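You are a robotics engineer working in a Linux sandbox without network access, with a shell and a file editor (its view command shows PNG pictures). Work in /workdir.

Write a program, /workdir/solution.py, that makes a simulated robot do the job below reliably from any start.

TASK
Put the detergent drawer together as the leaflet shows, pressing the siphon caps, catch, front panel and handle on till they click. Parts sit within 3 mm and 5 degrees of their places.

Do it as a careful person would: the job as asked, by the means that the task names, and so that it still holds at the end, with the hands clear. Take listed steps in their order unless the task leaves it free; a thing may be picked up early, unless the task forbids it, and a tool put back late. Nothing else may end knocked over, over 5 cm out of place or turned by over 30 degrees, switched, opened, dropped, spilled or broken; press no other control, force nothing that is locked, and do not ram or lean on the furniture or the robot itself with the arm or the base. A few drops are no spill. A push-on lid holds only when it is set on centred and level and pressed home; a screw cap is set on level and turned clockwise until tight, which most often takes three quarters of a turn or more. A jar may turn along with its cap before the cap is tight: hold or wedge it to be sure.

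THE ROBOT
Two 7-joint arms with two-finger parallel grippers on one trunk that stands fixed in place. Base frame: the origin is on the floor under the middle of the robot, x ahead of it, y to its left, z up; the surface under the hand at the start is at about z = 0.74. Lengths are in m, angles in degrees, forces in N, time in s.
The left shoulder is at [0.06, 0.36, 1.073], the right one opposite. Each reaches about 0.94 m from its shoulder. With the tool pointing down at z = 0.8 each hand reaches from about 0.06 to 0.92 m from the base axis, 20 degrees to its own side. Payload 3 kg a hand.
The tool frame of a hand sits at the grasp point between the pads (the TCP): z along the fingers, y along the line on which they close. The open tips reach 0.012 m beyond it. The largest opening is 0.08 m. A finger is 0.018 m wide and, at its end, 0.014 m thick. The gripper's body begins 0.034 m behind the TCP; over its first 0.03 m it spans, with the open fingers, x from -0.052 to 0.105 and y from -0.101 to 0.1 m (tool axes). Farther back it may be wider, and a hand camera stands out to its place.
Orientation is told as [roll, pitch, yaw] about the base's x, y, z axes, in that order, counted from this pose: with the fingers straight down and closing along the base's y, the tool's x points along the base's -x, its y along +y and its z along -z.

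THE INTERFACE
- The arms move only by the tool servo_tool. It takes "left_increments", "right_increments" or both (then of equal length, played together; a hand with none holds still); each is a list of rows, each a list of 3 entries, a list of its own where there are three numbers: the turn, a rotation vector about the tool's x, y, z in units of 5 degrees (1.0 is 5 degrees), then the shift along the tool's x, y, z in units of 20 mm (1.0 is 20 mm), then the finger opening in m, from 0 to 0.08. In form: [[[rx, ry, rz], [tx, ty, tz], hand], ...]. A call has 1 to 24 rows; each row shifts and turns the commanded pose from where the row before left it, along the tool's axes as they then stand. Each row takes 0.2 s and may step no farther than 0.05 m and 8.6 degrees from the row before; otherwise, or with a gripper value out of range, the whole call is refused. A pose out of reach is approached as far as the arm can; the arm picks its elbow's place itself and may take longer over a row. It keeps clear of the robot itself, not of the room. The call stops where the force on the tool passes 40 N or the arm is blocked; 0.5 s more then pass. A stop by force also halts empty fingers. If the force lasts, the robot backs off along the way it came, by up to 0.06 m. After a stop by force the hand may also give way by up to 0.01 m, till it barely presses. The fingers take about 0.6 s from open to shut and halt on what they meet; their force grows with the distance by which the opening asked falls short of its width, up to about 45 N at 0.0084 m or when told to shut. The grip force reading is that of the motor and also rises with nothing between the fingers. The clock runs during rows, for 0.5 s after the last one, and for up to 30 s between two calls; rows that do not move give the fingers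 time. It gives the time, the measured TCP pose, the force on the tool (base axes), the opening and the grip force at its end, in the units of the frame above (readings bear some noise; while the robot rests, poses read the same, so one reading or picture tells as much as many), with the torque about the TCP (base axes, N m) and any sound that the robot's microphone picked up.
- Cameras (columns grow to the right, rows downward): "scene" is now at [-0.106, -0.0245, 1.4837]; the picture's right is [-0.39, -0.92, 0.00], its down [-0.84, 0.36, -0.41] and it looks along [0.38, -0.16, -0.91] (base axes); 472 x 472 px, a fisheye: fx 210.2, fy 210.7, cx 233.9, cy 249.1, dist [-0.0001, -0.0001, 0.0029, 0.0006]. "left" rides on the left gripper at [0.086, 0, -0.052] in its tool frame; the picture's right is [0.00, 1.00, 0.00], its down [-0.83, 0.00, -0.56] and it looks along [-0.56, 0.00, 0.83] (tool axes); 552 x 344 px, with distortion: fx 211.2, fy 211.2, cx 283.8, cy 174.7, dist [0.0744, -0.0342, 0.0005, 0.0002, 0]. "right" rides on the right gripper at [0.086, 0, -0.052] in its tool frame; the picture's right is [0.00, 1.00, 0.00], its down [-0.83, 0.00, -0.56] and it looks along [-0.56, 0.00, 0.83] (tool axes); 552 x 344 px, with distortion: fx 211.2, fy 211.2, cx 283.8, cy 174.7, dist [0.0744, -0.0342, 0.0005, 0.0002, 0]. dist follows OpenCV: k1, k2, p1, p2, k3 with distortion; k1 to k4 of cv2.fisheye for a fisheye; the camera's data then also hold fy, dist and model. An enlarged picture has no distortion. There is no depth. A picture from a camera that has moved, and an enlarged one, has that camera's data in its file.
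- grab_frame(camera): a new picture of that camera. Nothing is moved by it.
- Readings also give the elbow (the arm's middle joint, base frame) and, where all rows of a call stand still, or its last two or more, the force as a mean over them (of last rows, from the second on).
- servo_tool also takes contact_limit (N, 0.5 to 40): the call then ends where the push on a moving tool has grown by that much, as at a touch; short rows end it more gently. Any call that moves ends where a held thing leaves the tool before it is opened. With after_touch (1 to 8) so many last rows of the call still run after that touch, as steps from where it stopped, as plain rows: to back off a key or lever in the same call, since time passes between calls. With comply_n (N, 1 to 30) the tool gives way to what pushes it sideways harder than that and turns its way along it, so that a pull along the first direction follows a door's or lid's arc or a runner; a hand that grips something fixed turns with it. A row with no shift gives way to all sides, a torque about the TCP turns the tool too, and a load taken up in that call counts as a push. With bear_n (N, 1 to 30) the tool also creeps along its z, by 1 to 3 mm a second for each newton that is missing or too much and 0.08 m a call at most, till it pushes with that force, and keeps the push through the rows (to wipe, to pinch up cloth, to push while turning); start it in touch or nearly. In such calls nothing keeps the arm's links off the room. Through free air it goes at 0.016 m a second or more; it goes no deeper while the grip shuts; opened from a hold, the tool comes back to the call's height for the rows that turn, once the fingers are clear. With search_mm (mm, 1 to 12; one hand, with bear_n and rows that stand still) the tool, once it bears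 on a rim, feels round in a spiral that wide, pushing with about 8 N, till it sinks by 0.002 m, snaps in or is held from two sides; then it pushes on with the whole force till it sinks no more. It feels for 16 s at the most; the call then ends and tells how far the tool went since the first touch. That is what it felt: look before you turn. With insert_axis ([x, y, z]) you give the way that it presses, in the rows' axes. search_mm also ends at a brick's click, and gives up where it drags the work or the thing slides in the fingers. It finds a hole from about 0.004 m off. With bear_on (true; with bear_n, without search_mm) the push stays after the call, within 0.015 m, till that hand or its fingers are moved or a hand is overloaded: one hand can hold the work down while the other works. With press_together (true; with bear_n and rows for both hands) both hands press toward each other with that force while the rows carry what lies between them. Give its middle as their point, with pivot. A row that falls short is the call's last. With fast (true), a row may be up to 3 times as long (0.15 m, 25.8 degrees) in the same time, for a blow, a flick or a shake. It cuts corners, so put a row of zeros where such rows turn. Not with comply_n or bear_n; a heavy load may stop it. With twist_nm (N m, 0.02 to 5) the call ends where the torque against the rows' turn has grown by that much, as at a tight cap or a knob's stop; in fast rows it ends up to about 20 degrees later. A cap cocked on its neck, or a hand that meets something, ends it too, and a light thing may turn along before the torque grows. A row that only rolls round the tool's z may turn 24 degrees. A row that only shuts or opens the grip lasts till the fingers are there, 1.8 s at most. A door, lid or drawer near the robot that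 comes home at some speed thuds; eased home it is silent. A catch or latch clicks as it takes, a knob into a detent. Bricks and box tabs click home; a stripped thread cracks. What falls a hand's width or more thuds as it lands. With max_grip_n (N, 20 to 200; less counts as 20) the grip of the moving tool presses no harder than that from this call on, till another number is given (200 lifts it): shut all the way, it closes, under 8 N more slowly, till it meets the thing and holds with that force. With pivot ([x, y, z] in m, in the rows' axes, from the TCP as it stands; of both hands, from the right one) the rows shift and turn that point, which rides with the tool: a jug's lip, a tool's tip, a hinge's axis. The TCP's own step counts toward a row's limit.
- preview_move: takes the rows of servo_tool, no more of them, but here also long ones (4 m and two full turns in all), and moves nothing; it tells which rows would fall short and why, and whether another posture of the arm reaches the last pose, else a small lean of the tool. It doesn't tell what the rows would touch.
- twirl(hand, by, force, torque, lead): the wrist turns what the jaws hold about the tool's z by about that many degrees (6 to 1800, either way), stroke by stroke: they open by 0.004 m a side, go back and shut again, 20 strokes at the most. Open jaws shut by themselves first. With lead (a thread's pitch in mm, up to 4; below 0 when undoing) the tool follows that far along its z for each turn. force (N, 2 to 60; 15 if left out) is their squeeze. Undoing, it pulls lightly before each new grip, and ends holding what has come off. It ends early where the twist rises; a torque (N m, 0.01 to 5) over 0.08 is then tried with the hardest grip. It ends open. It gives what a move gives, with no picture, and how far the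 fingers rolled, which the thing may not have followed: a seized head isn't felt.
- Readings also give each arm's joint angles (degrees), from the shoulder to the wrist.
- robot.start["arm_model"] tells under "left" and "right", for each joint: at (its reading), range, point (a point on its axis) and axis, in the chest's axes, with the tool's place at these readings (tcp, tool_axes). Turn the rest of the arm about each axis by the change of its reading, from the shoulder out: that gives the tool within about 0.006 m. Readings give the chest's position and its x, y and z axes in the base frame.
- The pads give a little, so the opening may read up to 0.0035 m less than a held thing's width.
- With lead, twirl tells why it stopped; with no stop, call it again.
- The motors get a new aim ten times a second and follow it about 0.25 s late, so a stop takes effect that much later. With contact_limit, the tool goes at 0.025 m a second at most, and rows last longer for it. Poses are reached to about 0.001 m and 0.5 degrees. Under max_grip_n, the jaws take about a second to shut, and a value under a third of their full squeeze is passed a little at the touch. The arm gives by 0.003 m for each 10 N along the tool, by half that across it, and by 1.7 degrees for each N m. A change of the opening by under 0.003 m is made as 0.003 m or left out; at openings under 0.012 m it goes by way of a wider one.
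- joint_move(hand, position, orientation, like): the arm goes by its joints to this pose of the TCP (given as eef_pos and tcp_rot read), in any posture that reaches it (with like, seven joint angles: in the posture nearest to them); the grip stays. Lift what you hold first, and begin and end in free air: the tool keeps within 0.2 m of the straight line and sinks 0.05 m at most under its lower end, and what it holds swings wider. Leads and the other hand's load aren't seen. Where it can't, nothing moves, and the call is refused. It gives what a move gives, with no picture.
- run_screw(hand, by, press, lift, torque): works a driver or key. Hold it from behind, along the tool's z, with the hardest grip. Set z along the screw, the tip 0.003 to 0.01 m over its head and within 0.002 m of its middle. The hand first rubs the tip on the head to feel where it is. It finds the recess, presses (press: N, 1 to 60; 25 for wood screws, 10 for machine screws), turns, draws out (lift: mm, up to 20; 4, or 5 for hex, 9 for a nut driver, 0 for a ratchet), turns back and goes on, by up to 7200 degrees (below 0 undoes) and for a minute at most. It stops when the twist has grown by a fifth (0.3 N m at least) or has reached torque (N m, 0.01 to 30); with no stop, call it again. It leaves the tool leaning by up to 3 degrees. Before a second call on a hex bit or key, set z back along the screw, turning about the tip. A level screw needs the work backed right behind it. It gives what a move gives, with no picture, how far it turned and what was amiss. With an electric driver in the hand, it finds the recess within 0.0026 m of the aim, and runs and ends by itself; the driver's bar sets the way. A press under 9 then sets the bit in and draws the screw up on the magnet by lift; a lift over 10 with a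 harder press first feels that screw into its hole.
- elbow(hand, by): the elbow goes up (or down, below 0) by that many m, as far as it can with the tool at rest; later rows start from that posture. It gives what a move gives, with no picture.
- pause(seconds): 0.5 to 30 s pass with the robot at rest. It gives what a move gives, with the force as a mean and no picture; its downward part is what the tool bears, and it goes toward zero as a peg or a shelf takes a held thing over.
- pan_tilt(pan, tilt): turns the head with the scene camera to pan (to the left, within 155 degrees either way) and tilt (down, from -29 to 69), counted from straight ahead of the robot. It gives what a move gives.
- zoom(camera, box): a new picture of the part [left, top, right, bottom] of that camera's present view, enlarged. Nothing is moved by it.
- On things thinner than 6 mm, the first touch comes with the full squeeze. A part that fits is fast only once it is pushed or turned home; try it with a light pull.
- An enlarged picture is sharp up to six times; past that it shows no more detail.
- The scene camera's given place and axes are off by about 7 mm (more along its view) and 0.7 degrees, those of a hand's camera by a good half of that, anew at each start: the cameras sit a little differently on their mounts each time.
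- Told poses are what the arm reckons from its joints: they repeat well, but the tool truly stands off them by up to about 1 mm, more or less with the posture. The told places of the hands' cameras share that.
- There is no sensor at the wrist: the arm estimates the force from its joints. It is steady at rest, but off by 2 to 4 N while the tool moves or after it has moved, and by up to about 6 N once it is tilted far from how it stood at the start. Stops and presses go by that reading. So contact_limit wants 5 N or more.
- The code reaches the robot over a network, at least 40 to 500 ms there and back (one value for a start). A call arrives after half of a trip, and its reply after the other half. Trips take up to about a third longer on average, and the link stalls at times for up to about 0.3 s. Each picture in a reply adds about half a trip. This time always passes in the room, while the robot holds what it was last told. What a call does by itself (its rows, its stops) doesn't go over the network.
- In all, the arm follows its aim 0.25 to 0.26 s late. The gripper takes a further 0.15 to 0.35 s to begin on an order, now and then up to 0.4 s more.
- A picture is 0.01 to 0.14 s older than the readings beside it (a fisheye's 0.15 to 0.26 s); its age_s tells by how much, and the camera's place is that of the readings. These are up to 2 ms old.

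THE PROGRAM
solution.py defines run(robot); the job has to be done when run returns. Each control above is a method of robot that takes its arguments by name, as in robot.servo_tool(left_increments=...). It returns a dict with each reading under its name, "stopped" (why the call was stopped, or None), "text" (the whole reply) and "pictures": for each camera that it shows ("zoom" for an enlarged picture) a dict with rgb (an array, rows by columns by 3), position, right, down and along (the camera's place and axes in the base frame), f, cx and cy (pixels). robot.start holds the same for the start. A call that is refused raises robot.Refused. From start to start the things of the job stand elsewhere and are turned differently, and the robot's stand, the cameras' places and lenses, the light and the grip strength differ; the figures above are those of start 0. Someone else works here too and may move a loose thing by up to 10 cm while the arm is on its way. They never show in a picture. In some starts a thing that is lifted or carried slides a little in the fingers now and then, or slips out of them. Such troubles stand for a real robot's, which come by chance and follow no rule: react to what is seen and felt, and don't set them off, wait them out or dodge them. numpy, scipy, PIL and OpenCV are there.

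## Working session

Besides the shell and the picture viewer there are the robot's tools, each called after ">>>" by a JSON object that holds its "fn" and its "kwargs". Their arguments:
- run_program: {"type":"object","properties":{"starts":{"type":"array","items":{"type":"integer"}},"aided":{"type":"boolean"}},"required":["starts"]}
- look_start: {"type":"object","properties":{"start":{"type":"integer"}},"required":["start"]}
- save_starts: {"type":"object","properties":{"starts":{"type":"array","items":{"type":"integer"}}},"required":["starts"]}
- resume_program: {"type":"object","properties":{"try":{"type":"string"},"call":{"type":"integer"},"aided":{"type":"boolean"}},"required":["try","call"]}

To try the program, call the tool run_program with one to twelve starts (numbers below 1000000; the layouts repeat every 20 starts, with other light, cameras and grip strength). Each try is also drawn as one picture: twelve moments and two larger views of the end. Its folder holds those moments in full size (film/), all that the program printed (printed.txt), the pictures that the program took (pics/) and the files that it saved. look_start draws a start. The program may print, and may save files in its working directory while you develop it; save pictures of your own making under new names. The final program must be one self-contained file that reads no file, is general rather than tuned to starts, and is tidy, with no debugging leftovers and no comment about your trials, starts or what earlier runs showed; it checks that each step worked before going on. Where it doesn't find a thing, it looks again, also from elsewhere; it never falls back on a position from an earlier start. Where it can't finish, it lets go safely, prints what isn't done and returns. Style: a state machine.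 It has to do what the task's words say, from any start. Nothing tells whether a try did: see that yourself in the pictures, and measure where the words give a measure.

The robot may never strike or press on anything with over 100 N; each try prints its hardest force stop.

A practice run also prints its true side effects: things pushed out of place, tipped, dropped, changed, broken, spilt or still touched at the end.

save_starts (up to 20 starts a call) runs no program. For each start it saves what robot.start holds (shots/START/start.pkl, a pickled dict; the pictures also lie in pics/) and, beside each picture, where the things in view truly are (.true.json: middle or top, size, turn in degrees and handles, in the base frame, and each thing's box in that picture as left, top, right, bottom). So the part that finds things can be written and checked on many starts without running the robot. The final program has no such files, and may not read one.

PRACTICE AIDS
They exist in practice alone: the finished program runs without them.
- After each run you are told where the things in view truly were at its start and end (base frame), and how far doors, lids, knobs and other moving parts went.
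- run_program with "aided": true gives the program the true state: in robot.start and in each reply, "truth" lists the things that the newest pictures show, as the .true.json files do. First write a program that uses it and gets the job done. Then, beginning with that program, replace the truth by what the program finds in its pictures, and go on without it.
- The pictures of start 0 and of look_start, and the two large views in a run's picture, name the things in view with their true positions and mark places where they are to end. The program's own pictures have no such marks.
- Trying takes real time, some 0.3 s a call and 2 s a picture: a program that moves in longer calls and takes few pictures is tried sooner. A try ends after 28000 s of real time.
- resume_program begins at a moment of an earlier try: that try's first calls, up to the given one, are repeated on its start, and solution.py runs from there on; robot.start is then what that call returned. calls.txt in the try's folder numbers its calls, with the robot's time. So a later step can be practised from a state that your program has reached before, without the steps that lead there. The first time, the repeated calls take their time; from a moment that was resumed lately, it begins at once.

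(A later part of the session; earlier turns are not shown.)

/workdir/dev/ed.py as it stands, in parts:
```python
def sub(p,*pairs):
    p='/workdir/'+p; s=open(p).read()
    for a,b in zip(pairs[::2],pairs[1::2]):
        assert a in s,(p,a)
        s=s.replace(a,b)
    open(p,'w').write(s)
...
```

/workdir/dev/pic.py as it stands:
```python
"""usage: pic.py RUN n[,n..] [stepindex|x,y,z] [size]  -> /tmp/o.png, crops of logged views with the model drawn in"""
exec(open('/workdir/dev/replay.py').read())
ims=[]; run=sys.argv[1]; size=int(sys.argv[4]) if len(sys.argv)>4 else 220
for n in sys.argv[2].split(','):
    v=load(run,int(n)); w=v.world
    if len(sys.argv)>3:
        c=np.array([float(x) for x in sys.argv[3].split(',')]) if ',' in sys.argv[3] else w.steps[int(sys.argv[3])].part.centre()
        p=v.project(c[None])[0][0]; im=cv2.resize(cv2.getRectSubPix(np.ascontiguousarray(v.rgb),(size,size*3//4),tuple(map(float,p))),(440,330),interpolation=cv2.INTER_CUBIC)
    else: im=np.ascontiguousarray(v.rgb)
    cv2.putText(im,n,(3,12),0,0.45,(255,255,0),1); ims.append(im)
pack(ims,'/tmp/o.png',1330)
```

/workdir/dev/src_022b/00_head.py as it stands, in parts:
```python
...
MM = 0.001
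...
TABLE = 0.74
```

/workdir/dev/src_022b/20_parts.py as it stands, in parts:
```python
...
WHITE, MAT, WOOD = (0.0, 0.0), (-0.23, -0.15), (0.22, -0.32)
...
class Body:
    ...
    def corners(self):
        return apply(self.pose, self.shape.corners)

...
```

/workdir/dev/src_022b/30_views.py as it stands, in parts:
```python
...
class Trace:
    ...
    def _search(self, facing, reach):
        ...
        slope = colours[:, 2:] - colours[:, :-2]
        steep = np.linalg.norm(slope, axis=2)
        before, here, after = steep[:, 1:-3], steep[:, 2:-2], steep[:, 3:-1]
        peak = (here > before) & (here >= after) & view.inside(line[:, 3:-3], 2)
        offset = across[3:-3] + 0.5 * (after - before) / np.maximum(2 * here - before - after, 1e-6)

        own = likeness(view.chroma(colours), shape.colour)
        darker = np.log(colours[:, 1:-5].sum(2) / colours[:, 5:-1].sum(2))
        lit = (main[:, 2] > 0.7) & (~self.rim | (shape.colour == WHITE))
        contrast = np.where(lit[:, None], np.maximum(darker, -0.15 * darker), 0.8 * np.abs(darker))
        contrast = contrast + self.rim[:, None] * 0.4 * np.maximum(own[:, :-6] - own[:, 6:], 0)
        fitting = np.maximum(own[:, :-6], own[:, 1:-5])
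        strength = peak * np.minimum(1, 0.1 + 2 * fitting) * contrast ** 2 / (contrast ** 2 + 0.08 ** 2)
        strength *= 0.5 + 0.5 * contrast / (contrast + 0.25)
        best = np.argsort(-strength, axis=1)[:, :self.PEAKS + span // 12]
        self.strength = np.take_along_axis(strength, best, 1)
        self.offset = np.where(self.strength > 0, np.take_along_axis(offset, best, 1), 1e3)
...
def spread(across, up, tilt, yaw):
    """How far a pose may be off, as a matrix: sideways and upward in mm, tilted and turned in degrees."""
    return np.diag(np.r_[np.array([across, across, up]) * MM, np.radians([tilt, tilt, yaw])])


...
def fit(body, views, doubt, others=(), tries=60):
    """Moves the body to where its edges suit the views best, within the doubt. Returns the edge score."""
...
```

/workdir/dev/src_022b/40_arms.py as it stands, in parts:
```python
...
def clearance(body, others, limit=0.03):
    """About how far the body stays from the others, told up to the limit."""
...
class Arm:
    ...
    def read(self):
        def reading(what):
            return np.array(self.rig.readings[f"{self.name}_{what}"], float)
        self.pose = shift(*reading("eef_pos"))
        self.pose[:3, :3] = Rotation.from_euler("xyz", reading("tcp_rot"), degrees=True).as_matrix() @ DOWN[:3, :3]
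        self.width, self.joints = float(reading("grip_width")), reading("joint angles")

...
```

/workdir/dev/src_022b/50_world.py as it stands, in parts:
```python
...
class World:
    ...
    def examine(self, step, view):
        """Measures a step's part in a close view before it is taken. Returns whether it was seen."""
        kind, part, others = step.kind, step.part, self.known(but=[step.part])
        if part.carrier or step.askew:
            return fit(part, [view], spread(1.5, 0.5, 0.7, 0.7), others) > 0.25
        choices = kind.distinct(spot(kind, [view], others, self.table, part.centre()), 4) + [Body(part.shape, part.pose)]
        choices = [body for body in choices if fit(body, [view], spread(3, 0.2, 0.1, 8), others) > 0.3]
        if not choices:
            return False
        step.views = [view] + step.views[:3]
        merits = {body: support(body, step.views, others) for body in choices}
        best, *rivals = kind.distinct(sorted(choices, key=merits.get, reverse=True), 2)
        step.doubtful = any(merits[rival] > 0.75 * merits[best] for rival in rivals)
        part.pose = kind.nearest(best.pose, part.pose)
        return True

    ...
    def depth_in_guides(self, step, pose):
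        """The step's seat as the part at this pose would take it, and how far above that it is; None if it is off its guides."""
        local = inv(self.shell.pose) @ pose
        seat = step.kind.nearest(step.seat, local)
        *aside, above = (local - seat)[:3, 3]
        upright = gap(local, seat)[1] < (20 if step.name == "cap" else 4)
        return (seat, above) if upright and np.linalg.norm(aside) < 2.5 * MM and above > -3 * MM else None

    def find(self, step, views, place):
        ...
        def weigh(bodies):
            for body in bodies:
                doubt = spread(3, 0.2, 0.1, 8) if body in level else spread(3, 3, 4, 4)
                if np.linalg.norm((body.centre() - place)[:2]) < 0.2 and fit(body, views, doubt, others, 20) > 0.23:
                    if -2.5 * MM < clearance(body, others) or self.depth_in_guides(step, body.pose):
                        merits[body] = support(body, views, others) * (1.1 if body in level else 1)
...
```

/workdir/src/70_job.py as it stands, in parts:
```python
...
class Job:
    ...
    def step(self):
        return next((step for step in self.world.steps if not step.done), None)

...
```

>>> {"fn": "run_program", "kwargs": {"starts": [120,121,122,123,124,125,126,127,129,130,135,139], "aided": true}}

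```text
start 120: the program ran to its end; ended at 644 s after 258 calls; force stops 0; side effects: none; picture: runs/026_start120/film.png
truly, at the start (base frame, m): drawer shell middle [0.64, -0.074, 0.765], turned -86.0 degrees; long divider middle [0.522, 0.232, 0.781], turned 14.0 degrees; short divider middle [0.483, 0.162, 0.781], turned -76.0 degrees; liquid flap middle [0.454, 0.273, 0.781], turned -76.0 degrees; softener insert middle [0.727, -0.229, 0.77], turned -70.0 degrees; siphon cap middle [0.471, -0.191, 0.749], turned 49.0 degrees; siphon cap middle [0.521, -0.213, 0.756], turned -60.0 degrees; front panel middle [0.578, 0.246, 0.788], turned -76.0 degrees; pull handle middle [0.78, -0.409, 0.754], turned -4.0 degrees; slotted holder middle [0.522, 0.232, 0.757], turned -76.0 degrees
truly, at the end (base frame, m): drawer shell middle [0.645, -0.074, 0.765], turned -86.0 degrees; long divider middle [0.649, -0.086, 0.775], turned 94.0 degrees; short divider middle [0.652, -0.119, 0.775], turned -86.0 degrees; liquid flap middle [0.646, -0.04, 0.775], turned -86.0 degrees; softener insert middle [0.727, -0.229, 0.77], turned -70.0 degrees; siphon cap middle [0.471, -0.191, 0.749], turned 49.0 degrees; siphon cap middle [0.521, -0.213, 0.756], turned -60.0 degrees; stop catch middle [0.429, -0.325, 0.755], turned -90.0 degrees; front panel middle [0.531, -0.083, 0.78], turned -86.0 degrees; pull handle middle [0.78, -0.409, 0.754], turned -4.0 degrees; slotted holder middle [0.52, 0.231, 0.757], turned -75.0 degrees
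The drawer is put together.

start 121: the program ran to its end; ended at 713 s after 259 calls; force stops 0; side effects: none; picture: runs/026_start121/film.png
truly, at the start (base frame, m): drawer shell middle [0.546, -0.047, 0.765], turned -92.0 degrees; long divider middle [0.578, 0.221, 0.781], turned -15.0 degrees; short divider middle [0.51, 0.18, 0.781], turned -105.0 degrees; liquid flap middle [0.54, 0.291, 0.781], turned -105.0 degrees; softener insert middle [0.587, -0.227, 0.77], turned -108.0 degrees; siphon cap middle [0.542, -0.309, 0.756], turned -77.0 degrees; siphon cap middle [0.477, -0.235, 0.756], turned -81.0 degrees; stop catch middle [0.5, -0.39, 0.755], turned -56.0 degrees; front panel middle [0.635, 0.205, 0.788], turned -105.0 degrees; pull handle middle [0.593, -0.348, 0.754], turned -85.0 degrees; slotted holder middle [0.578, 0.221, 0.757], turned -105.0 degrees; leaflet middle [0.869, -0.066, 0.873], turned -89.0 degrees
truly, at the end (base frame, m): drawer shell middle [0.549, -0.048, 0.765], turned -91.0 degrees; long divider middle [0.553, -0.06, 0.775], turned 89.0 degrees; short divider middle [0.552, -0.093, 0.775], turned 88.0 degrees; liquid flap middle [0.577, 0.231, 0.751], turned -104.0 degrees; softener insert middle [0.587, -0.227, 0.77], turned -108.0 degrees; siphon cap middle [0.542, -0.309, 0.756], turned -77.0 degrees; siphon cap middle [0.477, -0.235, 0.756], turned -81.0 degrees; stop catch middle [0.5, -0.39, 0.755], turned -56.0 degrees; front panel middle [0.435, -0.045, 0.78], turned -92.0 degrees; pull handle middle [0.593, -0.348, 0.754], turned -85.0 degrees; slotted holder middle [0.578, 0.221, 0.757], turned -105.0 degrees
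Not done: flap, short divider, cap, cap, insert, catch, panel, handle
solution.py:2453: UserWarning: Gimbal lock detected. Setting third angle to zero since it is not possible to uniquely determine all angles.
  return _plan3(self)
The drawer is put together.

start 122: the program ran to its end; ended at 641 s after 280 calls; force stops 0; side effects: none; picture: runs/026_start122/film.png
truly, at the start (base frame, m): drawer shell middle [0.622, 0.011, 0.765], turned 82.0 degrees; long divider middle [0.666, 0.309, 0.781], turned -16.0 degrees; short divider middle [0.597, 0.269, 0.781], turned -106.0 degrees; liquid flap middle [0.629, 0.379, 0.781], turned -106.0 degrees; softener insert middle [0.47, 0.193, 0.77], turned 139.0 degrees; siphon cap middle [0.61, -0.146, 0.749], turned -52.0 degrees; siphon cap middle [0.422, -0.192, 0.756], turned -94.0 degrees; stop catch middle [0.565, -0.268, 0.748], turned -4.0 degrees; front panel middle [0.722, 0.292, 0.788], turned -106.0 degrees; pull handle middle [0.671, -0.28, 0.754], turned -62.0 degrees; slotted holder middle [0.666, 0.309, 0.757], turned -106.0 degrees
truly, at the end (base frame, m): drawer shell middle [0.582, -0.027, 0.765], turned 82.0 degrees; long divider middle [0.682, 0.292, 0.768], turned -17.0 degrees; short divider middle [0.584, 0.017, 0.775], turned -99.0 degrees; liquid flap middle [0.573, -0.06, 0.775], turned 82.0 degrees; softener insert middle [0.47, 0.193, 0.77], turned 139.0 degrees; siphon cap middle [0.61, -0.146, 0.749], turned -52.0 degrees; siphon cap middle [0.422, -0.192, 0.756], turned -94.0 degrees; stop catch middle [0.565, -0.268, 0.748], turned -4.0 degrees; front panel middle [0.695, -0.043, 0.78], turned 82.0 degrees; pull handle middle [0.671, -0.28, 0.754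], turned -62.0 degrees; slotted holder middle [0.669, 0.308, 0.757], turned -107.0 degrees
Not done: long divider, flap, short divider, cap, cap, insert, catch, panel, handle
The drawer is put together.

start 123: the program ran to its end; ended at 918 s after 489 calls; force stops 0; side effects: none; picture: runs/026_start123/film.png
truly, at the start (base frame, m): drawer shell middle [0.645, -0.08, 0.765], turned -90.0 degrees; long divider middle [0.612, 0.187, 0.781], turned 24.0 degrees; short divider middle [0.584, 0.112, 0.781], turned -66.0 degrees; liquid flap middle [0.538, 0.218, 0.781], turned -66.0 degrees; softener insert middle [0.721, -0.288, 0.77], turned -2.0 degrees; siphon cap middle [0.575, -0.205, 0.749], turned 160.0 degrees; siphon cap middle [0.557, -0.276, 0.749], turned 36.0 degrees; stop catch middle [0.596, -0.371, 0.755], turned -112.0 degrees; front panel middle [0.665, 0.21, 0.788], turned -66.0 degrees; pull handle middle [0.626, -0.286, 0.754], turned 68.0 degrees; slotted holder middle [0.612, 0.187, 0.757], turned -66.0 degrees; leaflet middle [0.898, -0.04, 0.873], turned -88.0 degrees
truly, at the end (base frame, m): drawer shell middle [0.543, -0.083, 0.765], turned -89.0 degrees; long divider middle [0.548, -0.077, 0.765], turned 65.0 degrees; short divider middle [0.612, -0.539, 0.741], turned -89.0 degrees; liquid flap middle [0.549, 0.451, 0.741], turned -90.0 degrees; softener insert middle [0.721, -0.288, 0.77], turned -2.0 degrees; siphon cap middle [0.574, -0.206, 0.749], turned -134.0 degrees; siphon cap middle [0.557, -0.276, 0.749], turned 36.0 degrees; stop catch middle [0.596, -0.371, 0.755], turned -112.0 degrees; front panel middle [0.429, -0.084, 0.78], turned -89.0 degrees; pull handle middle [0.626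, -0.286, 0.754], turned 68.0 degrees
Not done: long divider, flap, short divider, cap, cap, insert, catch, panel, handle
Not done: flap, short divider, cap, cap, insert, catch, panel, handle
Not done: short divider, cap, cap, insert, catch, panel, handle
The drawer is put together.

start 124: the program ran to its end; ended at 444 s after 157 calls; force stops 0; side effects: none; picture: runs/026_start124/film.png
truly, at the start (base frame, m): drawer shell middle [0.617, -0.076, 0.765], turned 180.0 degrees; long divider middle [0.718, 0.196, 0.781], turned -17.0 degrees; short divider middle [0.648, 0.157, 0.781], turned -107.0 degrees; liquid flap middle [0.682, 0.267, 0.781], turned -107.0 degrees; softener insert middle [0.792, -0.286, 0.77], turned 58.0 degrees; siphon cap middle [0.646, -0.283, 0.749], turned 55.0 degrees; siphon cap middle [0.703, -0.27, 0.756], turned -95.0 degrees; stop catch middle [0.625, -0.41, 0.755], turned -87.0 degrees; front panel middle [0.774, 0.179, 0.788], turned -107.0 degrees; pull handle middle [0.663, -0.467, 0.754], turned -1.0 degrees; slotted holder middle [0.718, 0.196, 0.757], turned -107.0 degrees
truly, at the end (base frame, m): drawer shell middle [0.618, -0.078, 0.765], turned 179.0 degrees; long divider middle [0.605, -0.081, 0.775], turned -1.0 degrees; short divider middle [0.575, -0.12, 0.765], turned -32.0 degrees; liquid flap middle [0.651, -0.081, 0.775], turned -1.0 degrees; softener insert middle [0.792, -0.286, 0.77], turned 58.0 degrees; siphon cap middle [0.646, -0.283, 0.749], turned 55.0 degrees; siphon cap middle [0.703, -0.27, 0.756], turned -95.0 degrees; stop catch middle [0.625, -0.41, 0.755], turned -87.0 degrees; front panel middle [0.619, 0.036, 0.78], turned 179.0 degrees; pull handle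 middle [0.663, -0.467, 0.754], turned -1.0 degrees
Not done: short divider, cap, cap, insert, catch, panel, handle
The drawer is put together.

start 125: the program ran to its end; ended at 520 s after 251 calls; force stops 0; side effects: none; picture: runs/026_start125/film.png
truly, at the start (base frame, m): drawer shell middle [0.528, -0.147, 0.765], turned -123.0 degrees; long divider middle [0.549, 0.148, 0.781], turned -19.0 degrees; short divider middle [0.478, 0.112, 0.781], turned -109.0 degrees; liquid flap middle [0.516, 0.221, 0.781], turned -109.0 degrees; softener insert middle [0.612, -0.352, 0.77], turned -172.0 degrees; siphon cap middle [0.498, -0.354, 0.749], turned -168.0 degrees; siphon cap middle [0.492, -0.426, 0.756], turned -83.0 degrees; stop catch middle [0.404, -0.347, 0.748], turned -75.0 degrees; front panel middle [0.605, 0.129, 0.788], turned -109.0 degrees; pull handle middle [0.62, -0.512, 0.754], turned -29.0 degrees; slotted holder middle [0.549, 0.148, 0.757], turned -109.0 degrees; leaflet middle [0.895, -0.177, 0.873], turned -86.0 degrees
truly, at the end (base frame, m): drawer shell middle [0.528, -0.148, 0.765], turned -123.0 degrees; long divider middle [0.525, -0.16, 0.775], turned -123.0 degrees; short divider middle [0.507, -0.188, 0.775], turned -123.0 degrees; liquid flap middle [0.55, -0.122, 0.775], turned -123.0 degrees; softener insert middle [0.612, -0.352, 0.77], turned -172.0 degrees; siphon cap middle [0.498, -0.354, 0.749], turned -168.0 degrees; siphon cap middle [0.492, -0.426, 0.756], turned -83.0 degrees; stop catch middle [0.404, -0.347, 0.748], turned -75.0 degrees; front panel middle [0.433, -0.086, 0.78], turned -123.0 degrees; pull handle middle [0.62, -0.512, 0.754], turned -29.0 degrees
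The drawer is put together.

start 126: the program ran to its end; ended at 440 s after 185 calls; force stops 0; side effects: none; picture: runs/026_start126/film.png
truly, at the start (base frame, m): drawer shell middle [0.607, -0.133, 0.765], turned -94.0 degrees; long divider middle [0.658, 0.186, 0.781], turned 5.0 degrees; short divider middle [0.608, 0.124, 0.781], turned -85.0 degrees; liquid flap middle [0.598, 0.238, 0.781], turned -85.0 degrees; softener insert middle [0.614, -0.32, 0.77], turned -158.0 degrees; siphon cap middle [0.53, -0.277, 0.749], turned 69.0 degrees; siphon cap middle [0.523, -0.431, 0.756], turned -55.0 degrees; stop catch middle [0.583, -0.45, 0.748], turned 157.0 degrees; front panel middle [0.716, 0.191, 0.788], turned -85.0 degrees; pull handle middle [0.69, -0.488, 0.754], turned -115.0 degrees; slotted holder middle [0.658, 0.186, 0.757], turned -85.0 degrees
truly, at the end (base frame, m): drawer shell middle [0.608, -0.135, 0.765], turned -94.0 degrees; long divider middle [0.611, -0.147, 0.775], turned 86.0 degrees; short divider middle [0.609, -0.18, 0.775], turned -95.0 degrees; liquid flap middle [0.655, -0.11, 0.745], turned -7.0 degrees; softener insert middle [0.614, -0.32, 0.77], turned -158.0 degrees; siphon cap middle [0.53, -0.277, 0.749], turned 69.0 degrees; siphon cap middle [0.523, -0.431, 0.756], turned -55.0 degrees; stop catch middle [0.583, -0.45, 0.748], turned 157.0 degrees; front panel middle [0.494, -0.126, 0.78], turned -94.0 degrees; pull handle middle [0.69, -0.488, 0.754], turned -115.0 degrees
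Not done: flap, short divider, cap, cap, insert, catch, panel, handle
The drawer is put together.

start 127: the program ran to its end; ended at 446 s after 216 calls; force stops 0; side effects: none; picture: runs/026_start127/film.png
truly, at the start (base frame, m): drawer shell middle [0.661, -0.039, 0.765], turned 7.0 degrees; long divider middle [0.691, 0.302, 0.781], turned -6.0 degrees; short divider middle [0.63, 0.251, 0.781], turned -96.0 degrees; liquid flap middle [0.642, 0.365, 0.781], turned -96.0 degrees; softener insert middle [0.844, -0.339, 0.77], turned 5.0 degrees; siphon cap middle [0.487, -0.037, 0.749], turned -85.0 degrees; siphon cap middle [0.538, -0.241, 0.756], turned -92.0 degrees; stop catch middle [0.552, -0.304, 0.755], turned -79.0 degrees; front panel middle [0.749, 0.296, 0.788], turned -96.0 degrees; pull handle middle [0.729, -0.273, 0.754], turned -111.0 degrees; slotted holder middle [0.691, 0.302, 0.757], turned -96.0 degrees
truly, at the end (base frame, m): drawer shell middle [0.659, -0.036, 0.765], turned 8.0 degrees; long divider middle [0.671, -0.031, 0.775], turned -172.0 degrees; short divider middle [0.704, -0.027, 0.775], turned 8.0 degrees; liquid flap middle [0.627, -0.037, 0.775], turned 7.0 degrees; softener insert middle [0.844, -0.339, 0.77], turned 5.0 degrees; siphon cap middle [0.487, -0.037, 0.749], turned -85.0 degrees; siphon cap middle [0.538, -0.241, 0.756], turned -92.0 degrees; stop catch middle [0.552, -0.304, 0.755], turned -79.0 degrees; front panel middle [0.675, -0.149, 0.78], turned 8.0 degrees; pull handle middle [0.729, -0.273, 0.754], turned -111.0 degrees
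The drawer is put together.

start 129: the program ran to its end; ended at 470 s after 193 calls; force stops 0; side effects: none; picture: runs/026_start129/film.png
truly, at the start (base frame, m): drawer shell middle [0.672, -0.108, 0.765], turned -82.0 degrees; long divider middle [0.747, 0.155, 0.781], turned -10.0 degrees; short divider middle [0.683, 0.108, 0.781], turned -100.0 degrees; liquid flap middle [0.702, 0.221, 0.781], turned -100.0 degrees; softener insert middle [0.766, -0.296, 0.77], turned -108.0 degrees; siphon cap middle [0.567, -0.288, 0.749], turned 117.0 degrees; siphon cap middle [0.619, -0.384, 0.749], turned 7.0 degrees; stop catch middle [0.664, -0.497, 0.748], turned 142.0 degrees; front panel middle [0.805, 0.146, 0.788], turned -100.0 degrees; pull handle middle [0.733, -0.474, 0.754], turned 79.0 degrees
truly, at the end (base frame, m): drawer shell middle [0.673, -0.108, 0.765], turned -83.0 degrees; long divider middle [0.678, -0.119, 0.775], turned -83.0 degrees; short divider middle [0.682, -0.152, 0.775], turned -83.0 degrees; liquid flap middle [0.672, -0.074, 0.775], turned -82.0 degrees; softener insert middle [0.766, -0.296, 0.77], turned -108.0 degrees; siphon cap middle [0.567, -0.288, 0.749], turned 117.0 degrees; siphon cap middle [0.619, -0.384, 0.749], turned 7.0 degrees; stop catch middle [0.664, -0.497, 0.748], turned 142.0 degrees; front panel middle [0.56, -0.122, 0.78], turned -82.0 degrees; pull handle middle [0.733, -0.474, 0.754], turned 79.0 degrees
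The drawer is put together.

start 130: the program ran to its end; ended at 463 s after 224 calls; force stops 0; side effects: none; picture: runs/026_start130/film.png
truly, at the start (base frame, m): drawer shell middle [0.69, -0.063, 0.765], turned -124.0 degrees; long divider middle [0.615, 0.232, 0.781], turned 20.0 degrees; short divider middle [0.583, 0.16, 0.781], turned -70.0 degrees; liquid flap middle [0.544, 0.268, 0.781], turned -70.0 degrees; softener insert middle [0.731, -0.25, 0.77], turned 84.0 degrees; siphon cap middle [0.617, -0.268, 0.749], turned 70.0 degrees; siphon cap middle [0.547, -0.308, 0.756], turned -121.0 degrees; stop catch middle [0.662, -0.382, 0.755], turned -63.0 degrees; front panel middle [0.67, 0.252, 0.788], turned -70.0 degrees; pull handle middle [0.714, -0.418, 0.754], turned -88.0 degrees; slotted holder middle [0.615, 0.232, 0.757], turned -70.0 degrees
truly, at the end (base frame, m): drawer shell middle [0.685, -0.075, 0.765], turned -123.0 degrees; long divider middle [0.681, -0.086, 0.775], turned 57.0 degrees; short divider middle [0.662, -0.114, 0.775], turned 58.0 degrees; liquid flap middle [0.706, -0.048, 0.775], turned 56.0 degrees; softener insert middle [0.731, -0.25, 0.77], turned 84.0 degrees; siphon cap middle [0.617, -0.268, 0.749], turned 70.0 degrees; siphon cap middle [0.547, -0.308, 0.756], turned -121.0 degrees; stop catch middle [0.662, -0.382, 0.755], turned -63.0 degrees; front panel middle [0.589, -0.013, 0.78], turned -123.0 degrees; pull handle middle [0.714, -0.418, 0.754], turned -88.0 degrees; slotted holder middle [0.613, 0.232, 0.757], turned -70.0 degrees
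The drawer is put together.

start 135: the program ran to its end; ended at 475 s after 218 calls; force stops 0; side effects: none; picture: runs/026_start135/film.png
truly, at the start (base frame, m): drawer shell middle [0.542, 0.058, 0.765], turned -89.0 degrees; long divider middle [0.519, 0.352, 0.781], turned -4.0 degrees; short divider middle [0.461, 0.298, 0.781], turned -94.0 degrees; liquid flap middle [0.468, 0.413, 0.781], turned -94.0 degrees; softener insert middle [0.633, -0.179, 0.77], turned 95.0 degrees; siphon cap middle [0.48, -0.078, 0.756], turned -51.0 degrees; siphon cap middle [0.569, -0.087, 0.756], turned -84.0 degrees; stop catch middle [0.46, -0.169, 0.755], turned -96.0 degrees; front panel middle [0.578, 0.348, 0.788], turned -94.0 degrees; pull handle middle [0.735, -0.154, 0.754], turned -77.0 degrees; slotted holder middle [0.519, 0.352, 0.757], turned -94.0 degrees
truly, at the end (base frame, m): drawer shell middle [0.543, 0.057, 0.765], turned -90.0 degrees; long divider middle [0.547, 0.046, 0.775], turned 90.0 degrees; short divider middle [0.547, 0.013, 0.775], turned 90.0 degrees; liquid flap middle [0.547, 0.091, 0.775], turned 90.0 degrees; softener insert middle [0.633, -0.179, 0.77], turned 95.0 degrees; siphon cap middle [0.48, -0.078, 0.756], turned -51.0 degrees; siphon cap middle [0.569, -0.087, 0.756], turned -84.0 degrees; stop catch middle [0.46, -0.169, 0.755], turned -96.0 degrees; front panel middle [0.429, 0.057, 0.78], turned -90.0 degrees; pull handle middle [0.735, -0.154, 0.754], turned -77.0 degrees; slotted holder middle [0.519, 0.352, 0.757], turned -93.0 degrees
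The drawer is put together.

start 139: the program ran to its end; ended at 880 s after 382 calls; force stops 0; side effects: none; picture: runs/026_start139/film.png
truly, at the start (base frame, m): drawer shell middle [0.557, -0.01, 0.765], turned 2.0 degrees; long divider middle [0.674, 0.263, 0.781], turned -12.0 degrees; short divider middle [0.608, 0.218, 0.781], turned -102.0 degrees; liquid flap middle [0.633, 0.331, 0.781], turned -102.0 degrees; softener insert middle [0.76, -0.195, 0.77], turned -50.0 degrees; siphon cap middle [0.589, -0.21, 0.749], turned 106.0 degrees; siphon cap middle [0.539, -0.165, 0.756], turned -96.0 degrees; stop catch middle [0.68, -0.284, 0.755], turned -119.0 degrees; front panel middle [0.731, 0.25, 0.788], turned -102.0 degrees; pull handle middle [0.619, -0.407, 0.754], turned -103.0 degrees; slotted holder middle [0.674, 0.263, 0.757], turned -102.0 degrees; leaflet middle [0.977, 0.041, 0.873], turned -101.0 degrees
truly, at the end (base frame, m): drawer shell middle [0.557, -0.01, 0.765], turned 2.0 degrees; long divider middle [0.568, -0.006, 0.775], turned 2.0 degrees; short divider middle [0.6, 0.029, 0.756], turned -170.0 degrees; liquid flap middle [0.523, -0.007, 0.775], turned -178.0 degrees; softener insert middle [0.76, -0.195, 0.77], turned -50.0 degrees; siphon cap middle [0.609, -0.136, 0.749], turned -71.0 degrees; siphon cap middle [0.533, -0.134, 0.749], turned -111.0 degrees; stop catch middle [0.68, -0.284, 0.755], turned -119.0 degrees; front panel middle [0.558, -0.233, 0.747], turned -28.0 degrees; pull handle middle [0.619, -0.407, 0.754], turned -103.0 degrees
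Not done: short divider, cap, cap, insert, catch, panel, handle
solution.py:2453: UserWarning: Gimbal lock detected. Setting third angle to zero since it is not possible to uniquely determine all angles.
  return _plan3(self)
Not done: panel, handle
The drawer is put together.
```

```bash
cd /workdir; python3 dev/summ.py 026 | sed 's/\[thud\]//g' | cut -c1-900; grep -h "    find" runs/026_*/log.txt | wc -l
```

```text
026_start120 END t644 calls 258 views 56 cpu 70 real 739 
    | long c0: SURVEY(c0) Lok | flap c43:p<L>agl DROPPED(c51)  SEARCH(c52) [askew]p<L>aglc[let fall 9/14] DROPPED(c71)  SEARCH(c72) [level]p<R>aglcHlcAIok | short c123:p<L>aglc[let fall 5/13] DROPPED(c133)  SEARCH(c134) [askew]Lok | panel c165:p<L>aglc[let fall 6/13] DROPPED(c176)  SEARCH(c177) [askew]p<L>aglc DROPPED(c196)  SEARCH(c197) [askew]p<L>aglcHlcAIPoU* | None c256:p FIN(c256) 
026_start121 END t713 calls 259 views 61 cpu 137 real 866 
    | long c0: SURVEY(c0) p<L>aglc[let fall 9/20] DROPPED(c29)  SEARCH(c30) [askew]p<L>aglcHlcAIPok | flap c72:p<L>aglc[let fall 5/12] DROPPED(c82)  SEARCH(c83) [askew]p[no plan] SURVEY(c94) p[no plan] SURVEY(c103) p[no plan] GIVEUP(c111)  | short c114:p<L>aglc[let fall 6/12] DROPPED(c123)  SEARCH(c124) [level]p<R>Dp<R>aglcHlcAIPok | panel c187:p<L>agl DROPPED(c195)  SEARCH(c196) [askew]p<L>aglc[let fall 8/13] DROPPED(c217)  SEARCH(c218) [askew]Lok | None c257:p FIN(c257) 
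026_start122 END t642 calls 280 views 62 cpu 128 real 833 
    | long c0: SURVEY(c0) p<L>aglc[let fall 5/17] DROPPED(c28)  SEARCH(c29) [askew]p[no plan] SURVEY(c41) p[no plan] GIVEUP(c50)  | flap c53:p<L>aglc[let fall 7/29] DROPPED(c63)  SEARCH(c64) [askew]p<L>aglcH[J]lcAIPok | short c114:p<L>aglc[let fall 4/10] DROPPED(c124)  SEARCH(c125) [askew]Lok | panel c157:p<L>aglc[let fall 23/28] DROPPED(c169)  SEARCH(c170) [level]p<L>ag SLIDE(c191) p<L> DRAG(c195)  SEARCH(c200) [level]p<R>agl DROPPED(c220)  SEARCH(c221) [level]p<R>aglcHlcAIP*ok | None c274:p FIN(c274) [J]
026_start123 END t918 calls 489 views 128 cpu 154 real 1344 
    | long c0: SURVEY(c0) p<L>aglc[let fall 10/15] DROPPED(c33)  SEARCH(c34) [in shell]p[no plan] SURVEY(c48) p[no plan] GIVEUP(c56)  | flap c58:p<L>aglc[let fall 3/13] DROPPED(c68)  SEARCH(c69) [askew]p<L>aglcAIcAIcAIcAIcAIcAIcAIcAIc[J]AIcAIc[J]AIcAIc[J]AI GIVEUP(c215)  PUTDOWN(c215)  | short c223:p<R>aglc[let fall 6/12] DROPPED(c233)  SEARCH(c234) [level]p<R> DRAG(c245)  SEARCH(c249) [level]p<R>ag SLIDE(c271) p<L> DRAG(c275)  SEARCH(c280) [level]p<L>aglcH[J]lcAIcAIcAIcAIcAIcAIcAIcAIcAIcAIcAIcAI GIVEUP(c410)  PUTDOWN(c410)  | panel c417:p<L>aglc[let fall 5/15] DROPPED(c426)  SEARCH(c427) [askew]p<L>aglcAIcAIPoU* | None c487:p FIN(c487) 
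026_start124 END t444 calls 157 views 39 cpu 174 real 651 
    | long c0: SURVEY(c0) p<L>aglc[let fall 11/13] DROPPED(c32)  SEARCH(c33) [at seat]pU | flap c53:p<L>aglcAIcAIPok | short c81:p<L>aglc[let fall 12/15] DROPPED(c93)  SEARCH(c94) [in shell]p[no plan] SURVEY(c106) p[no plan] SURVEY(c114) p[no plan] GIVEUP(c122)  | panel c125:p<L>aglc[let fall 14/15] DROPPED(c135)  SEARCH(c136) [at seat]pU* | None c154:p FIN(c154) 
026_start125 END t520 calls 251 views 52 cpu 63 real 634 
    | long c0: SURVEY(c0) [J]Rok | flap c57:p<L>aglc[let fall 6/13] DROPPED(c70)  SEARCH(c71) [askew]p<R>aglc[let fall 12/28] DROPPED(c94)  SEARCH(c95) [level]p<L>aglcHlcAIok | short c140:p<R>aglc[let fall 5/12] DROPPED(c150)  SEARCH(c151) [J][level]p<R>aglcHlcAIok | panel c204:p<R>aglcHlcAIP*ok | None c249:p FIN(c249) 
026_start126 END t440 calls 185 views 48 cpu 91 real 585 
    | long c0: SURVEY(c0) p<L>aglc[let fall 4/17] DROPPED(c32)  SEARCH(c33) [askew]Lok | flap c64:p<L>aglc[let fall 12/13] DROPPED(c73)  SEARCH(c74) [in shell]p[no plan] SURVEY(c87) p[no plan] SURVEY(c95) p[no plan] GIVEUP(c103)  | short c105:Rok | panel c127:p<L>a[J]glc[let fall 4/14] DROPPED(c138)  SEARCH(c139) [askew]p<L>aglcAcAIoU* | None c183:p FIN(c183) 
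026_start127 END t446 calls 216 views 47 cpu 50 real 607 
    | long c0: SURVEY(c0) p<L>aglc[let fall 9/14] DROPPED(c29)  SEARCH(c30) [askew]p<L>aglcHlcAIPok | flap c78:p<L>a[J]glc[let fall 6/19] DROPPED(c92)  SEARCH(c93) [askew]p<L>aglcAIok | short c124:Lok | panel c145:p<L>aglc[let fall 9/19] DROPPED(c159)  SEARCH(c160) [askew]p<L>aglcHlcAIP*ok | None c213:p FIN(c213) 
026_start129 END t470 calls 193 views 43 cpu 51 real 573 
    | long c0: SURVEY(c0) p<L>aglc[let fall 6/21] DROPPED(c35)  SEARCH(c36) [askew]p<R>agl DROPPED(c57)  SEARCH(c58) [askew]Rok | flap c89:Lok | short c110:Rok | panel c134:p<L>aglc[let fall 5/14] DROPPED(c146)  SEARCH(c147) [askew]Rok | None c190:p FIN(c190) 
026_start130 END t463 calls 224 views 50 cpu 60 real 621 
    | long c0: SURVEY(c0) p<L>aglc[let fall 7/14] DROPPED(c32)  SEARCH(c33) [askew]Lok | flap c62:p<L>aglc[let fall 4/22] DROPPED(c72)  SEARCH(c73) [askew]Lok | short c104:p<L>aglc[let fall 19/22] DROPPED(c115)  SEARCH(c116) [in shell]Rok | panel c150:p<L>aglc[let fall 10/13] DROPPED(c162)  SEARCH(c163) [askew]p<R>aglcHlcAIP*ok | None c221:p FIN(c221) 
026_start135 END t475 calls 218 views 54 cpu 72 real 639 
    | long c0: SURVEY(c0) p<L>aglc[let fall 17/19] DROPPED(c31)  SEARCH(c32) [in shell]p<R>aglcHlc[J]AIok | flap c86:p<L>a SEARCH(c89) [J][askew]Lok | short c122:p<L>a SEARCH(c125) [askew]Lok | panel c156:p<L>a SEARCH(c158) [askew]p<L>aglc[let fall 5/13] DROPPED(c176)  SEARCH(c177) [askew]Lok | None c215:p FIN(c215) 
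026_start139 END t880 calls 382 views 95 cpu 180 real 1003 
    | long c0: SURVEY(c0) p<L>aglc[let fall 10/13] DROPPED(c29)  SEARCH(c30) [in shell]Lok | flap c63:p<L>aglc[let fall 12/19] DROPPED(c73)  SEARCH(c74) [level]p<L>aglcHlcAIok | short c119:p<L>aglc[let fall 16/19] DROPPED(c131)  SEARCH(c132) [not found] SURVEY(c145) p SEARCH(c169) [in shell]p<L>a SEARCH(c184) [not found] SURVEY(c195) p SEARCH(c219) [in shell]p<L>a SEARCH(c234) [not found] GIVEUP(c245)  | panel c248:p<L>aglc[let fall 18/19] DROPPED(c259)  SEARCH(c260) [askew]p<R>ag[missed w0.0]p<L>ag[missed w0.0]p<R>ag[missed w0.0]p<L>ap<L>ag[missed w0.0]p<R>ag[missed w0.0]p<L>ag[missed w0.0]p<R>ag[missed w0.0]p<L>ag[missed w0.0]p<R>ag[missed w0.0]p<L>ag[missed w0.0]p<R>ag[missed w0.0]p<L>ag[missed w0.0]p<R> GIVEUP(c378)  | None c380:p FIN(c380) 
54
```

```bash
cd /workdir; for s in 121 122 123 124 126 139; do echo == $s; grep -h "    find" runs/026_start$s/log.txt | cut -c1-230; done; echo; for x in "120 c196" "121 c195" "122 c220" "129 c57"; do set -- $x; echo == $x; grep -B12 "^DROPPED .* $2 " runs/026_start$1/log.txt | grep -v "^[A-Z]\|fit" | cut -c1-220; done
```

```text
== 121
    find long divider [10, 11, 12, 13] [567. 101. 760.] ('[590.4 113.7 779.1 | -88.3 9.1 99.4]', array([560., 109., 780.]), 'tilt 88') truth [([0.559, 0.108, 0.779], 88.0, 88)]
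    find flap [22, 23, 24, 25] [544. 205. 760.] ('[548.3 239.4 751.1 | 89.7 0.2 76.0]', array([578., 232., 751.]), 'tilt 90') truth [([0.577, 0.232, 0.751], -104.0, 90)]
    find short divider [35, 36, 37, 38] [527.  62. 760.] ('[534.3 72.9 741.6 | 90.0 0.0 86.7]', array([565.,  71., 742.]), 'tilt 90') truth [([0.564, 0.071, 0.741], -93.0, 90)]
    find panel [49, 50, 51, 52] [635. 206. 760.] ('[632.7 207.1 751.0 | 0.4 0.1 -105.4]', array([636., 206., 789.]), 'tilt 0') truth [([0.635, 0.206, 0.788], -105.0, 0)]
    find panel [54, 55, 56, 57] [509.  50. 760.] ('[527.2 81.8 777.4 | 2.4 -15.9 -98.8]', array([531.,  92., 814.]), 'tilt 16') truth [([0.53, 0.092, 0.813], -99.0, 16)]
== 122
    find long divider [10, 11, 12, 13] [658. 258. 760.] ('[704.3 286.1 755.3 | -65.1 -0.1 73.5]', array([677., 294., 768.]), 'tilt 65') truth [([0.677, 0.293, 0.768], -16.0, 63)]
    find flap [19, 20, 21, 22] [628. 311. 760.] ('[719.1 443.3 749.7 | -94.4 5.6 39.7]', array([699., 467., 747.]), 'tilt 94') truth [([0.698, 0.467, 0.746], -140.0, 94)]
    find short divider [31, 32, 33, 34] [603. 227. 760.] ('[591.0 238.5 750.8 | -0.7 -0.5 73.1]', array([591., 238., 782.]), 'tilt 1') truth [([0.589, 0.237, 0.781], -107.0, 1)]
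    find panel [41, 42, 43, 44] [735.  33. 760.] ('[763.0 44.4 743.4 | 90.0 -0.0 87.3]', array([801.,  43., 747.]), 'tilt 90') truth [([0.799, 0.042, 0.747], 87.0, 90)]
    find panel [47, 48, 49, 50] [771.  -9. 760.] ('[732.0 -8.7 743.9 | 90.0 -0.0 87.2]', array([770., -11., 747.]), 'tilt 90') truth [([0.77, -0.011, 0.747], 87.0, 90)]
    find panel [52, 53, 54, 55] [771. -11. 760.] ('[741.8 -8.0 743.8 | 90.0 -0.0 87.0]', array([780., -10., 747.]), 'tilt 90') truth [([0.78, -0.01, 0.747], 87.0, 90)]
== 123
    find long divider [10, 11, 12, 13] [641. -30. 760.] ('[653.0 -67.9 747.5 | -52.4 1.1 162.5]', array([645., -91., 766.]), 'tilt 52') truth [([0.646, -0.091, 0.766], 74.0, 52)]
    find flap [19, 20, 21, 22] [538. 217. 760.] ('[537.2 214.3 749.7 | 0.5 0.0 -66.3]', array([537., 214., 781.]), 'tilt 1') truth [([0.538, 0.215, 0.781], -66.0, 1)]
    find short divider [64, 65, 66, 67] [615.  -8. 760.] ('[618.2 63.2 741.5 | 90.0 0.0 25.6]', array([632.,  35., 742.]), 'tilt 90') truth [([0.633, 0.035, 0.741], 26.0, 90)]
    find short divider [68, 69, 70, 71] [747.  68. 760.] ('[731.6 95.0 741.5 | 90.0 0.0 25.0]', array([745.,  67., 742.]), 'tilt 90') truth [([0.746, 0.068, 0.741], 25.0, 90)]
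    find short divider [74, 75, 76, 77] [730.   9. 760.] ('[720.5 38.4 741.5 | 90.0 0.0 24.2]', array([733.,  10., 742.]), 'tilt 90') truth [([0.734, 0.011, 0.741], 24.0, 90)]
    find panel [118, 119, 120, 121] [612. 144. 760.] ('[649.1 201.7 753.4 | 58.8 0.1 -66.3]', array([621., 189., 776.]), 'tilt 59') truth [([0.622, 0.19, 0.775], -66.0, 59)]
== 124
    find long divider [10, 11, 12, 13] [604. -79. 760.] ('[604.2 -80.2 744.3 | -0.1 0.0 89.4]', array([604., -80., 775.]), 'tilt 0') truth [([0.604, -0.08, 0.775], 0.0, 0)]
    find short divider [23, 24, 25, 26] [580. -54. 760.] ('[559.1 -147.0 766.5 | -89.9 -41.1 -30.8]', array([ 575., -120.,  767.]), 'tilt 90') truth [([0.575, -0.119, 0.766], -31.0, 90)]
    find panel [36, 37, 38, 39] [620.  38. 760.] ('[619.1 41.0 742.2 | 0.0 -0.0 179.1]', array([619.,  37., 780.]), 'tilt 0') truth [([0.619, 0.037, 0.781], 179.0, 0)]
== 126
    find long divider [10, 11, 12, 13] [653. 155. 760.] ('[657.4 184.0 751.3 | 0.4 0.1 -84.9]', array([657., 184., 782.]), 'tilt 0') truth [([0.658, 0.183, 0.781], 5.0, 0)]
    find flap [20, 21, 22, 23] [ 612. -101.  760.] ('[650.0 -138.1 745.3 | 90.6 0.2 172.8]', array([ 654., -107.,  745.]), 'tilt 91') truth [([0.654, -0.109, 0.745], -7.0, 90)]
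    find panel [38, 39, 40, 41] [690. 156. 760.] ('[710.4 190.8 752.0 | 0.4 0.1 -84.8]', array([714., 191., 790.]), 'tilt 0') truth [([0.715, 0.19, 0.788], -85.0, 0)]
== 139
    find long divider [10, 11, 12, 13] [568.  -6. 760.] ('[573.5 5.4 768.6 | 1.0 -13.3 88.8]', array([574.,  -2., 799.]), 'tilt 13') truth [([0.574, -0.001, 0.798], -1.0, 13)]
    find flap [20, 21, 22, 23] [562. 115. 760.] ('[512.2 258.6 741.6 | 90.0 -0.0 -16.3]', array([503., 229., 742.]), 'tilt 90') truth [([0.504, 0.228, 0.741], 164.0, 90)]
    find short divider [32, 33, 34, 35] [602.  11. 760.] False truth [([0.6, 0.029, 0.756], -170.0, 90)]
    find short divider [48, 49, 50, 51] [557. -10. 760.] ('[606.0 -2.1 759.7 | -90.2 16.7 10.4]', array([600.,  28., 760.]), 'tilt 90') truth [([0.6, 0.029, 0.756], -170.0, 90)]
    find short divider [53, 54, 55, 56] [600.  27. 760.] False truth [([0.6, 0.029, 0.756], -170.0, 90)]
    find short divider [69, 70, 71, 72] [557. -10. 760.] ('[605.6 -2.3 758.6 | -90.8 21.4 10.5]', array([600.,  28., 758.]), 'tilt 91') truth [([0.6, 0.029, 0.756], -170.0, 90)]
    find short divider [74, 75, 76, 77] [601.  29. 760.] False truth [([0.6, 0.029, 0.756], -170.0, 90)]
    find panel [79, 80, 81, 82] [ 562. -124.  760.] ('[537.2 -263.9 744.2 | -90.3 0.0 -28.4]', array([ 555., -230.,  740.]), 'tilt 90') truth [([0.555, -0.23, 0.747], -28.0, 90)]

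== 120 c196
    cpu 11
    move left panel [531.0 30.2 930.9 | 34.4 10.8 6.4] pick [545.6 183.5 775.0 | -178.9 2.9 109.0] w53 cost 0.0 early 0
    then [537.2 18.7 954.2 | -123.0 -15.0 -180.0] [462.8 -18.7 1005.8 | -145.6 10.8 6.4] take [-86.0 0.0 72.5 | 180.0 0.0 0.0] give [0.5 3.5 26.5 | -90.0 0.0 172.5] early 0
    c192 l servo {'contact_limit': 8} z35.7 F [-0.6 -0.9  1.6] w64.8 
    shut w53.3
    c196 l servo {} z164.7 F [ 1.3 -1.   1.3] w0.0 stopped in row 8 : the held thing left the tool; the commanded pose is now the measured one
== 121 c195
    move left panel seat pick [632.4 206.7 800.5 | 180.0 -0.4 74.5] w7 cost 0.3 early 14
    home 3 [-0.4 -0.4 -0.6 | 0.2 -0.1 -0.3]
    c193 l servo {'contact_limit': 8} z61.1 F [-0.1 -1.5 -0.2] w19.0 
    shut w6.5
    c195 l servo {} z88.0 F [ 0.5 -1.8 -2.2] w0.0 stopped in row 5 : the held thing left the tool; the commanded pose is now the measured one
== 122 c220
    then [557.9 -5.6 965.7 | 157.9 46.6 -106.4] [442.1 5.6 994.3 | -131.3 -15.0 -180.0] take [52.0 0.0 72.5 | 180.0 0.0 0.0] give [-67.2 9.1 65.5 | 0.0 82.5 -90.0] early 0
    c218 r servo {'contact_limit': 8} z13.4 F [-0.3  0.6  2.5] w67.6 
    shut w54.5
    c220 r servo {} z51.6 F [ 1.7  1.3 -0.7] w0.0 stopped in row 6 : the held thing left the tool; the commanded pose is now the measured one
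== 129 c57
    find long divider [10, 11, 12, 13] [735. 103. 760.] ('[707.0 118.7 750.8 | -17.3 -0.3 73.7]', array([698., 121., 780.]), 'tilt 17') truth [([0.696, 0.119, 0.78], -16.0, 18)]
    ! askew
    cpu 11
    move right long divider seat pick [678.6 65.8 790.1 | -162.7 0.3 -106.3] w3 cost 1.9 early 0
    c55 r servo {'contact_limit': 8} z49.8 F [ 0.4 -1.7  1.7] w15.0 
    shut w2.0
    c57 r servo {} z78.2 F [ 1.6 -1.8  0.3] w0.0 stopped in row 5 : the held thing left the tool; the commanded pose is now the measured one
```

```bash
cd /workdir; python3 dev/pic.py 026_start139 32,33,34,35,48,52 0.6,0.029,0.756 130; grep -A8 "^APPROACH short" runs/026_start139/log.txt | grep -A2 "^APP" | head -20; grep "move.*short" runs/026_start139/log.txt
```

```text
APPROACH short divider c119 t254 v30
    fit holder [31] 0.84 [-0.3 -0.4 -0.0 | 0.0 0.0 0.1]
    fit short divider [31] 0.53 [-0.0 -0.6 -0.0 | 0.3 -0.0 0.0]
--
APPROACH short divider c180 t404 v51
    posture off right 42 [ 20.4 -34.9 -38.9 148.3 -23.8  62.4  -1.7]
    fit shell [52] 0.52 [0.8 0.4 0.4 | 0.0 0.0 -0.1]
--
APPROACH short divider c230 t551 v72
    posture off right 36 [ 15.  -33.1 -34.  148.9 -20.5  60.8  -4.3]
    fit shell [73] 0.53 [0.8 1.1 0.1 | 0.0 0.0 -0.0]
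    move left short divider seat pick [609.5 221.0 803.7 | -179.6 -0.0 77.8] w3 cost 0.0 early 0
    move left short divider [655.5 19.6 949.3 | -39.2 -18.3 176.4] pick [589.2 26.3 772.5 | -179.8 -1.7 -169.5] w62 cost 1.5 early 0
    move left short divider [655.3 19.7 949.5 | -39.2 -18.3 176.4] pick [589.2 26.2 772.0 | -179.3 -6.4 -169.3] w62 cost 1.5 early 0
```

View /tmp/o.png

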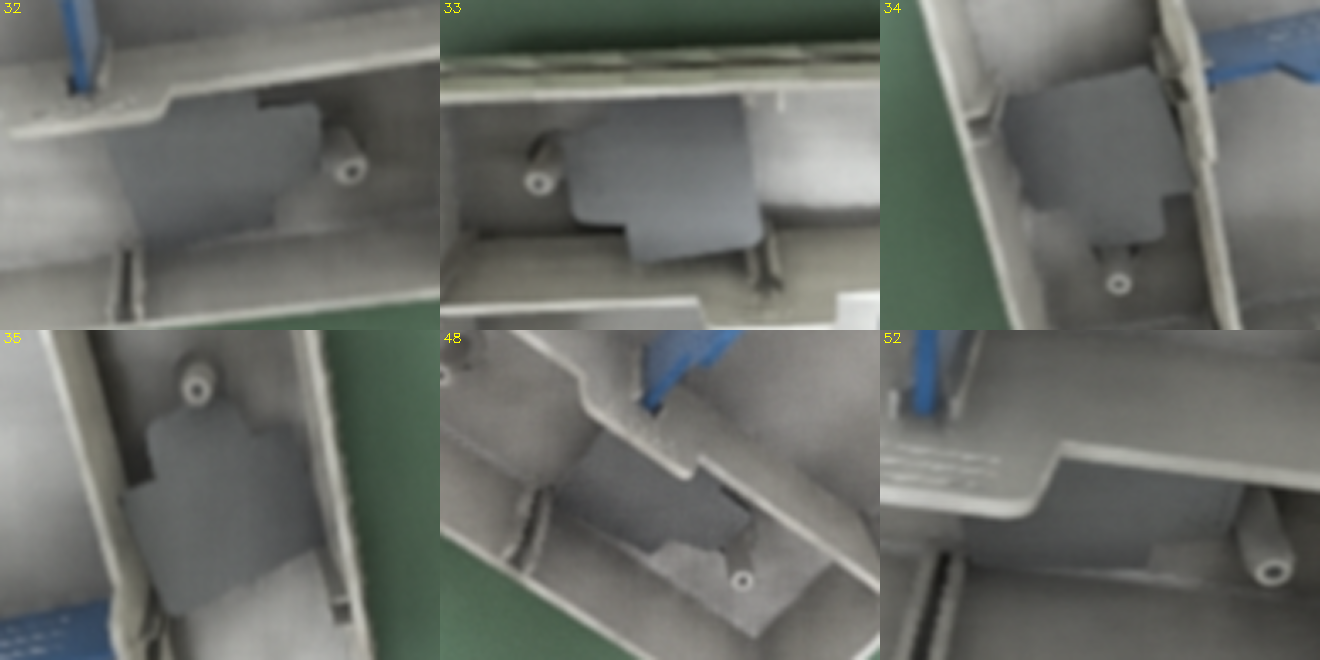

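```bash
cd /workdir; cat dev/lost.sh; cat dev/t_lost2.py | head -40; cat > /tmp/e.py <<'EOF'
exec(open('/workdir/dev/ed.py').read())
sub('src/30_views.py','lit = (main[:, 2] > 0.7) & (~self.rim | (shape.colour == WHITE))','lit = (main[:, 2] > 0.7) & (~self.rim | (shape.colour == WHITE and axes[2, 2] > 0.7))')
sub('src/50_world.py','''                    if -2.5 * MM < clearance(body, others) or self.depth_in_guides(step, body.pose):''',
'''                    sunk = max(TABLE - body.corners()[:, 2].min(), -clearance(body, others))
                    if sunk < 2.5 * MM or self.depth_in_guides(step, body.pose):''',
'''        if part.carrier or step.askew:
            return fit(part, [view], spread(1.5, 0.5, 0.7, 0.7), others) > 0.25''',
'''        if part.carrier or step.askew:
            return fit(part, [view, *step.views], spread(1.5, 0.5, 0.7, 0.7), others) > 0.23''')
EOF
python3 /tmp/e.py
```

```text
#!/bin/bash
# usage: lost.sh RUNPREFIX [indices]  -> /tmp/lost.txt
cd /workdir; export OMP_NUM_THREADS=1 OPENBLAS_NUM_THREADS=1
python3 dev/t_lost2.py "$@" 0/2 > /tmp/a0.txt 2>/tmp/e0.txt & python3 dev/t_lost2.py "$@" 1/2 > /tmp/a1.txt 2>/tmp/e1.txt; wait
sort -n /tmp/a0.txt /tmp/a1.txt > /tmp/lost.txt; tail -n 4 /tmp/e0.txt
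"""usage: t_lost2.py RUNPREFIX [index...]  one line per logged find: ok / WRONG / none"""
import sys

exec(open('/workdir/dev/t_lost.py').read().split('if __name__')[0])
args=[a for a in sys.argv[2:] if a!='-v']; part=[a for a in args if '/' in a]; args=[a for a in args if '/' not in a]
for i,(run,name,ns,place,tr) in enumerate(cases(sys.argv[1])):
    if args and str(i) not in args: continue
    if part and i%int(part[0].split('/')[1])!=int(part[0].split('/')[0]): continue
    w,step,views=setup(run,name,ns,place); t=time.time(); ok=w.find(step,views,place)
    near=min([np.linalg.norm((np.array(T[0])-place)[:2]) for T in tr],default=9)
    if ok:
        c=step.part.centre(); T=min(tr,key=lambda t:np.linalg.norm(c-t[0])) if tr else None; off=np.linalg.norm(c-T[0])*1e3 if T else -1
        tilt=np.degrees(np.arccos(step.part.pose[2,2]))
        print(i,run[-2:],name,'ok' if off<7 and T and abs(tilt-T[2])<12 else 'WRONG','off %.0f tilt %.0f/%s'%(off,tilt,T and T[2]),'askew' if step.askew else 'seat' if step.part.carrier else 'level',getattr(w,'note',''),'%.0fs'%(time.time()-t),flush=True)
    else: print(i,run[-2:],name,'none (truth %.0f mm from place)'%(near*1e3),getattr(w,'note',''),'%.0fs'%(time.time()-t),flush=True)
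```

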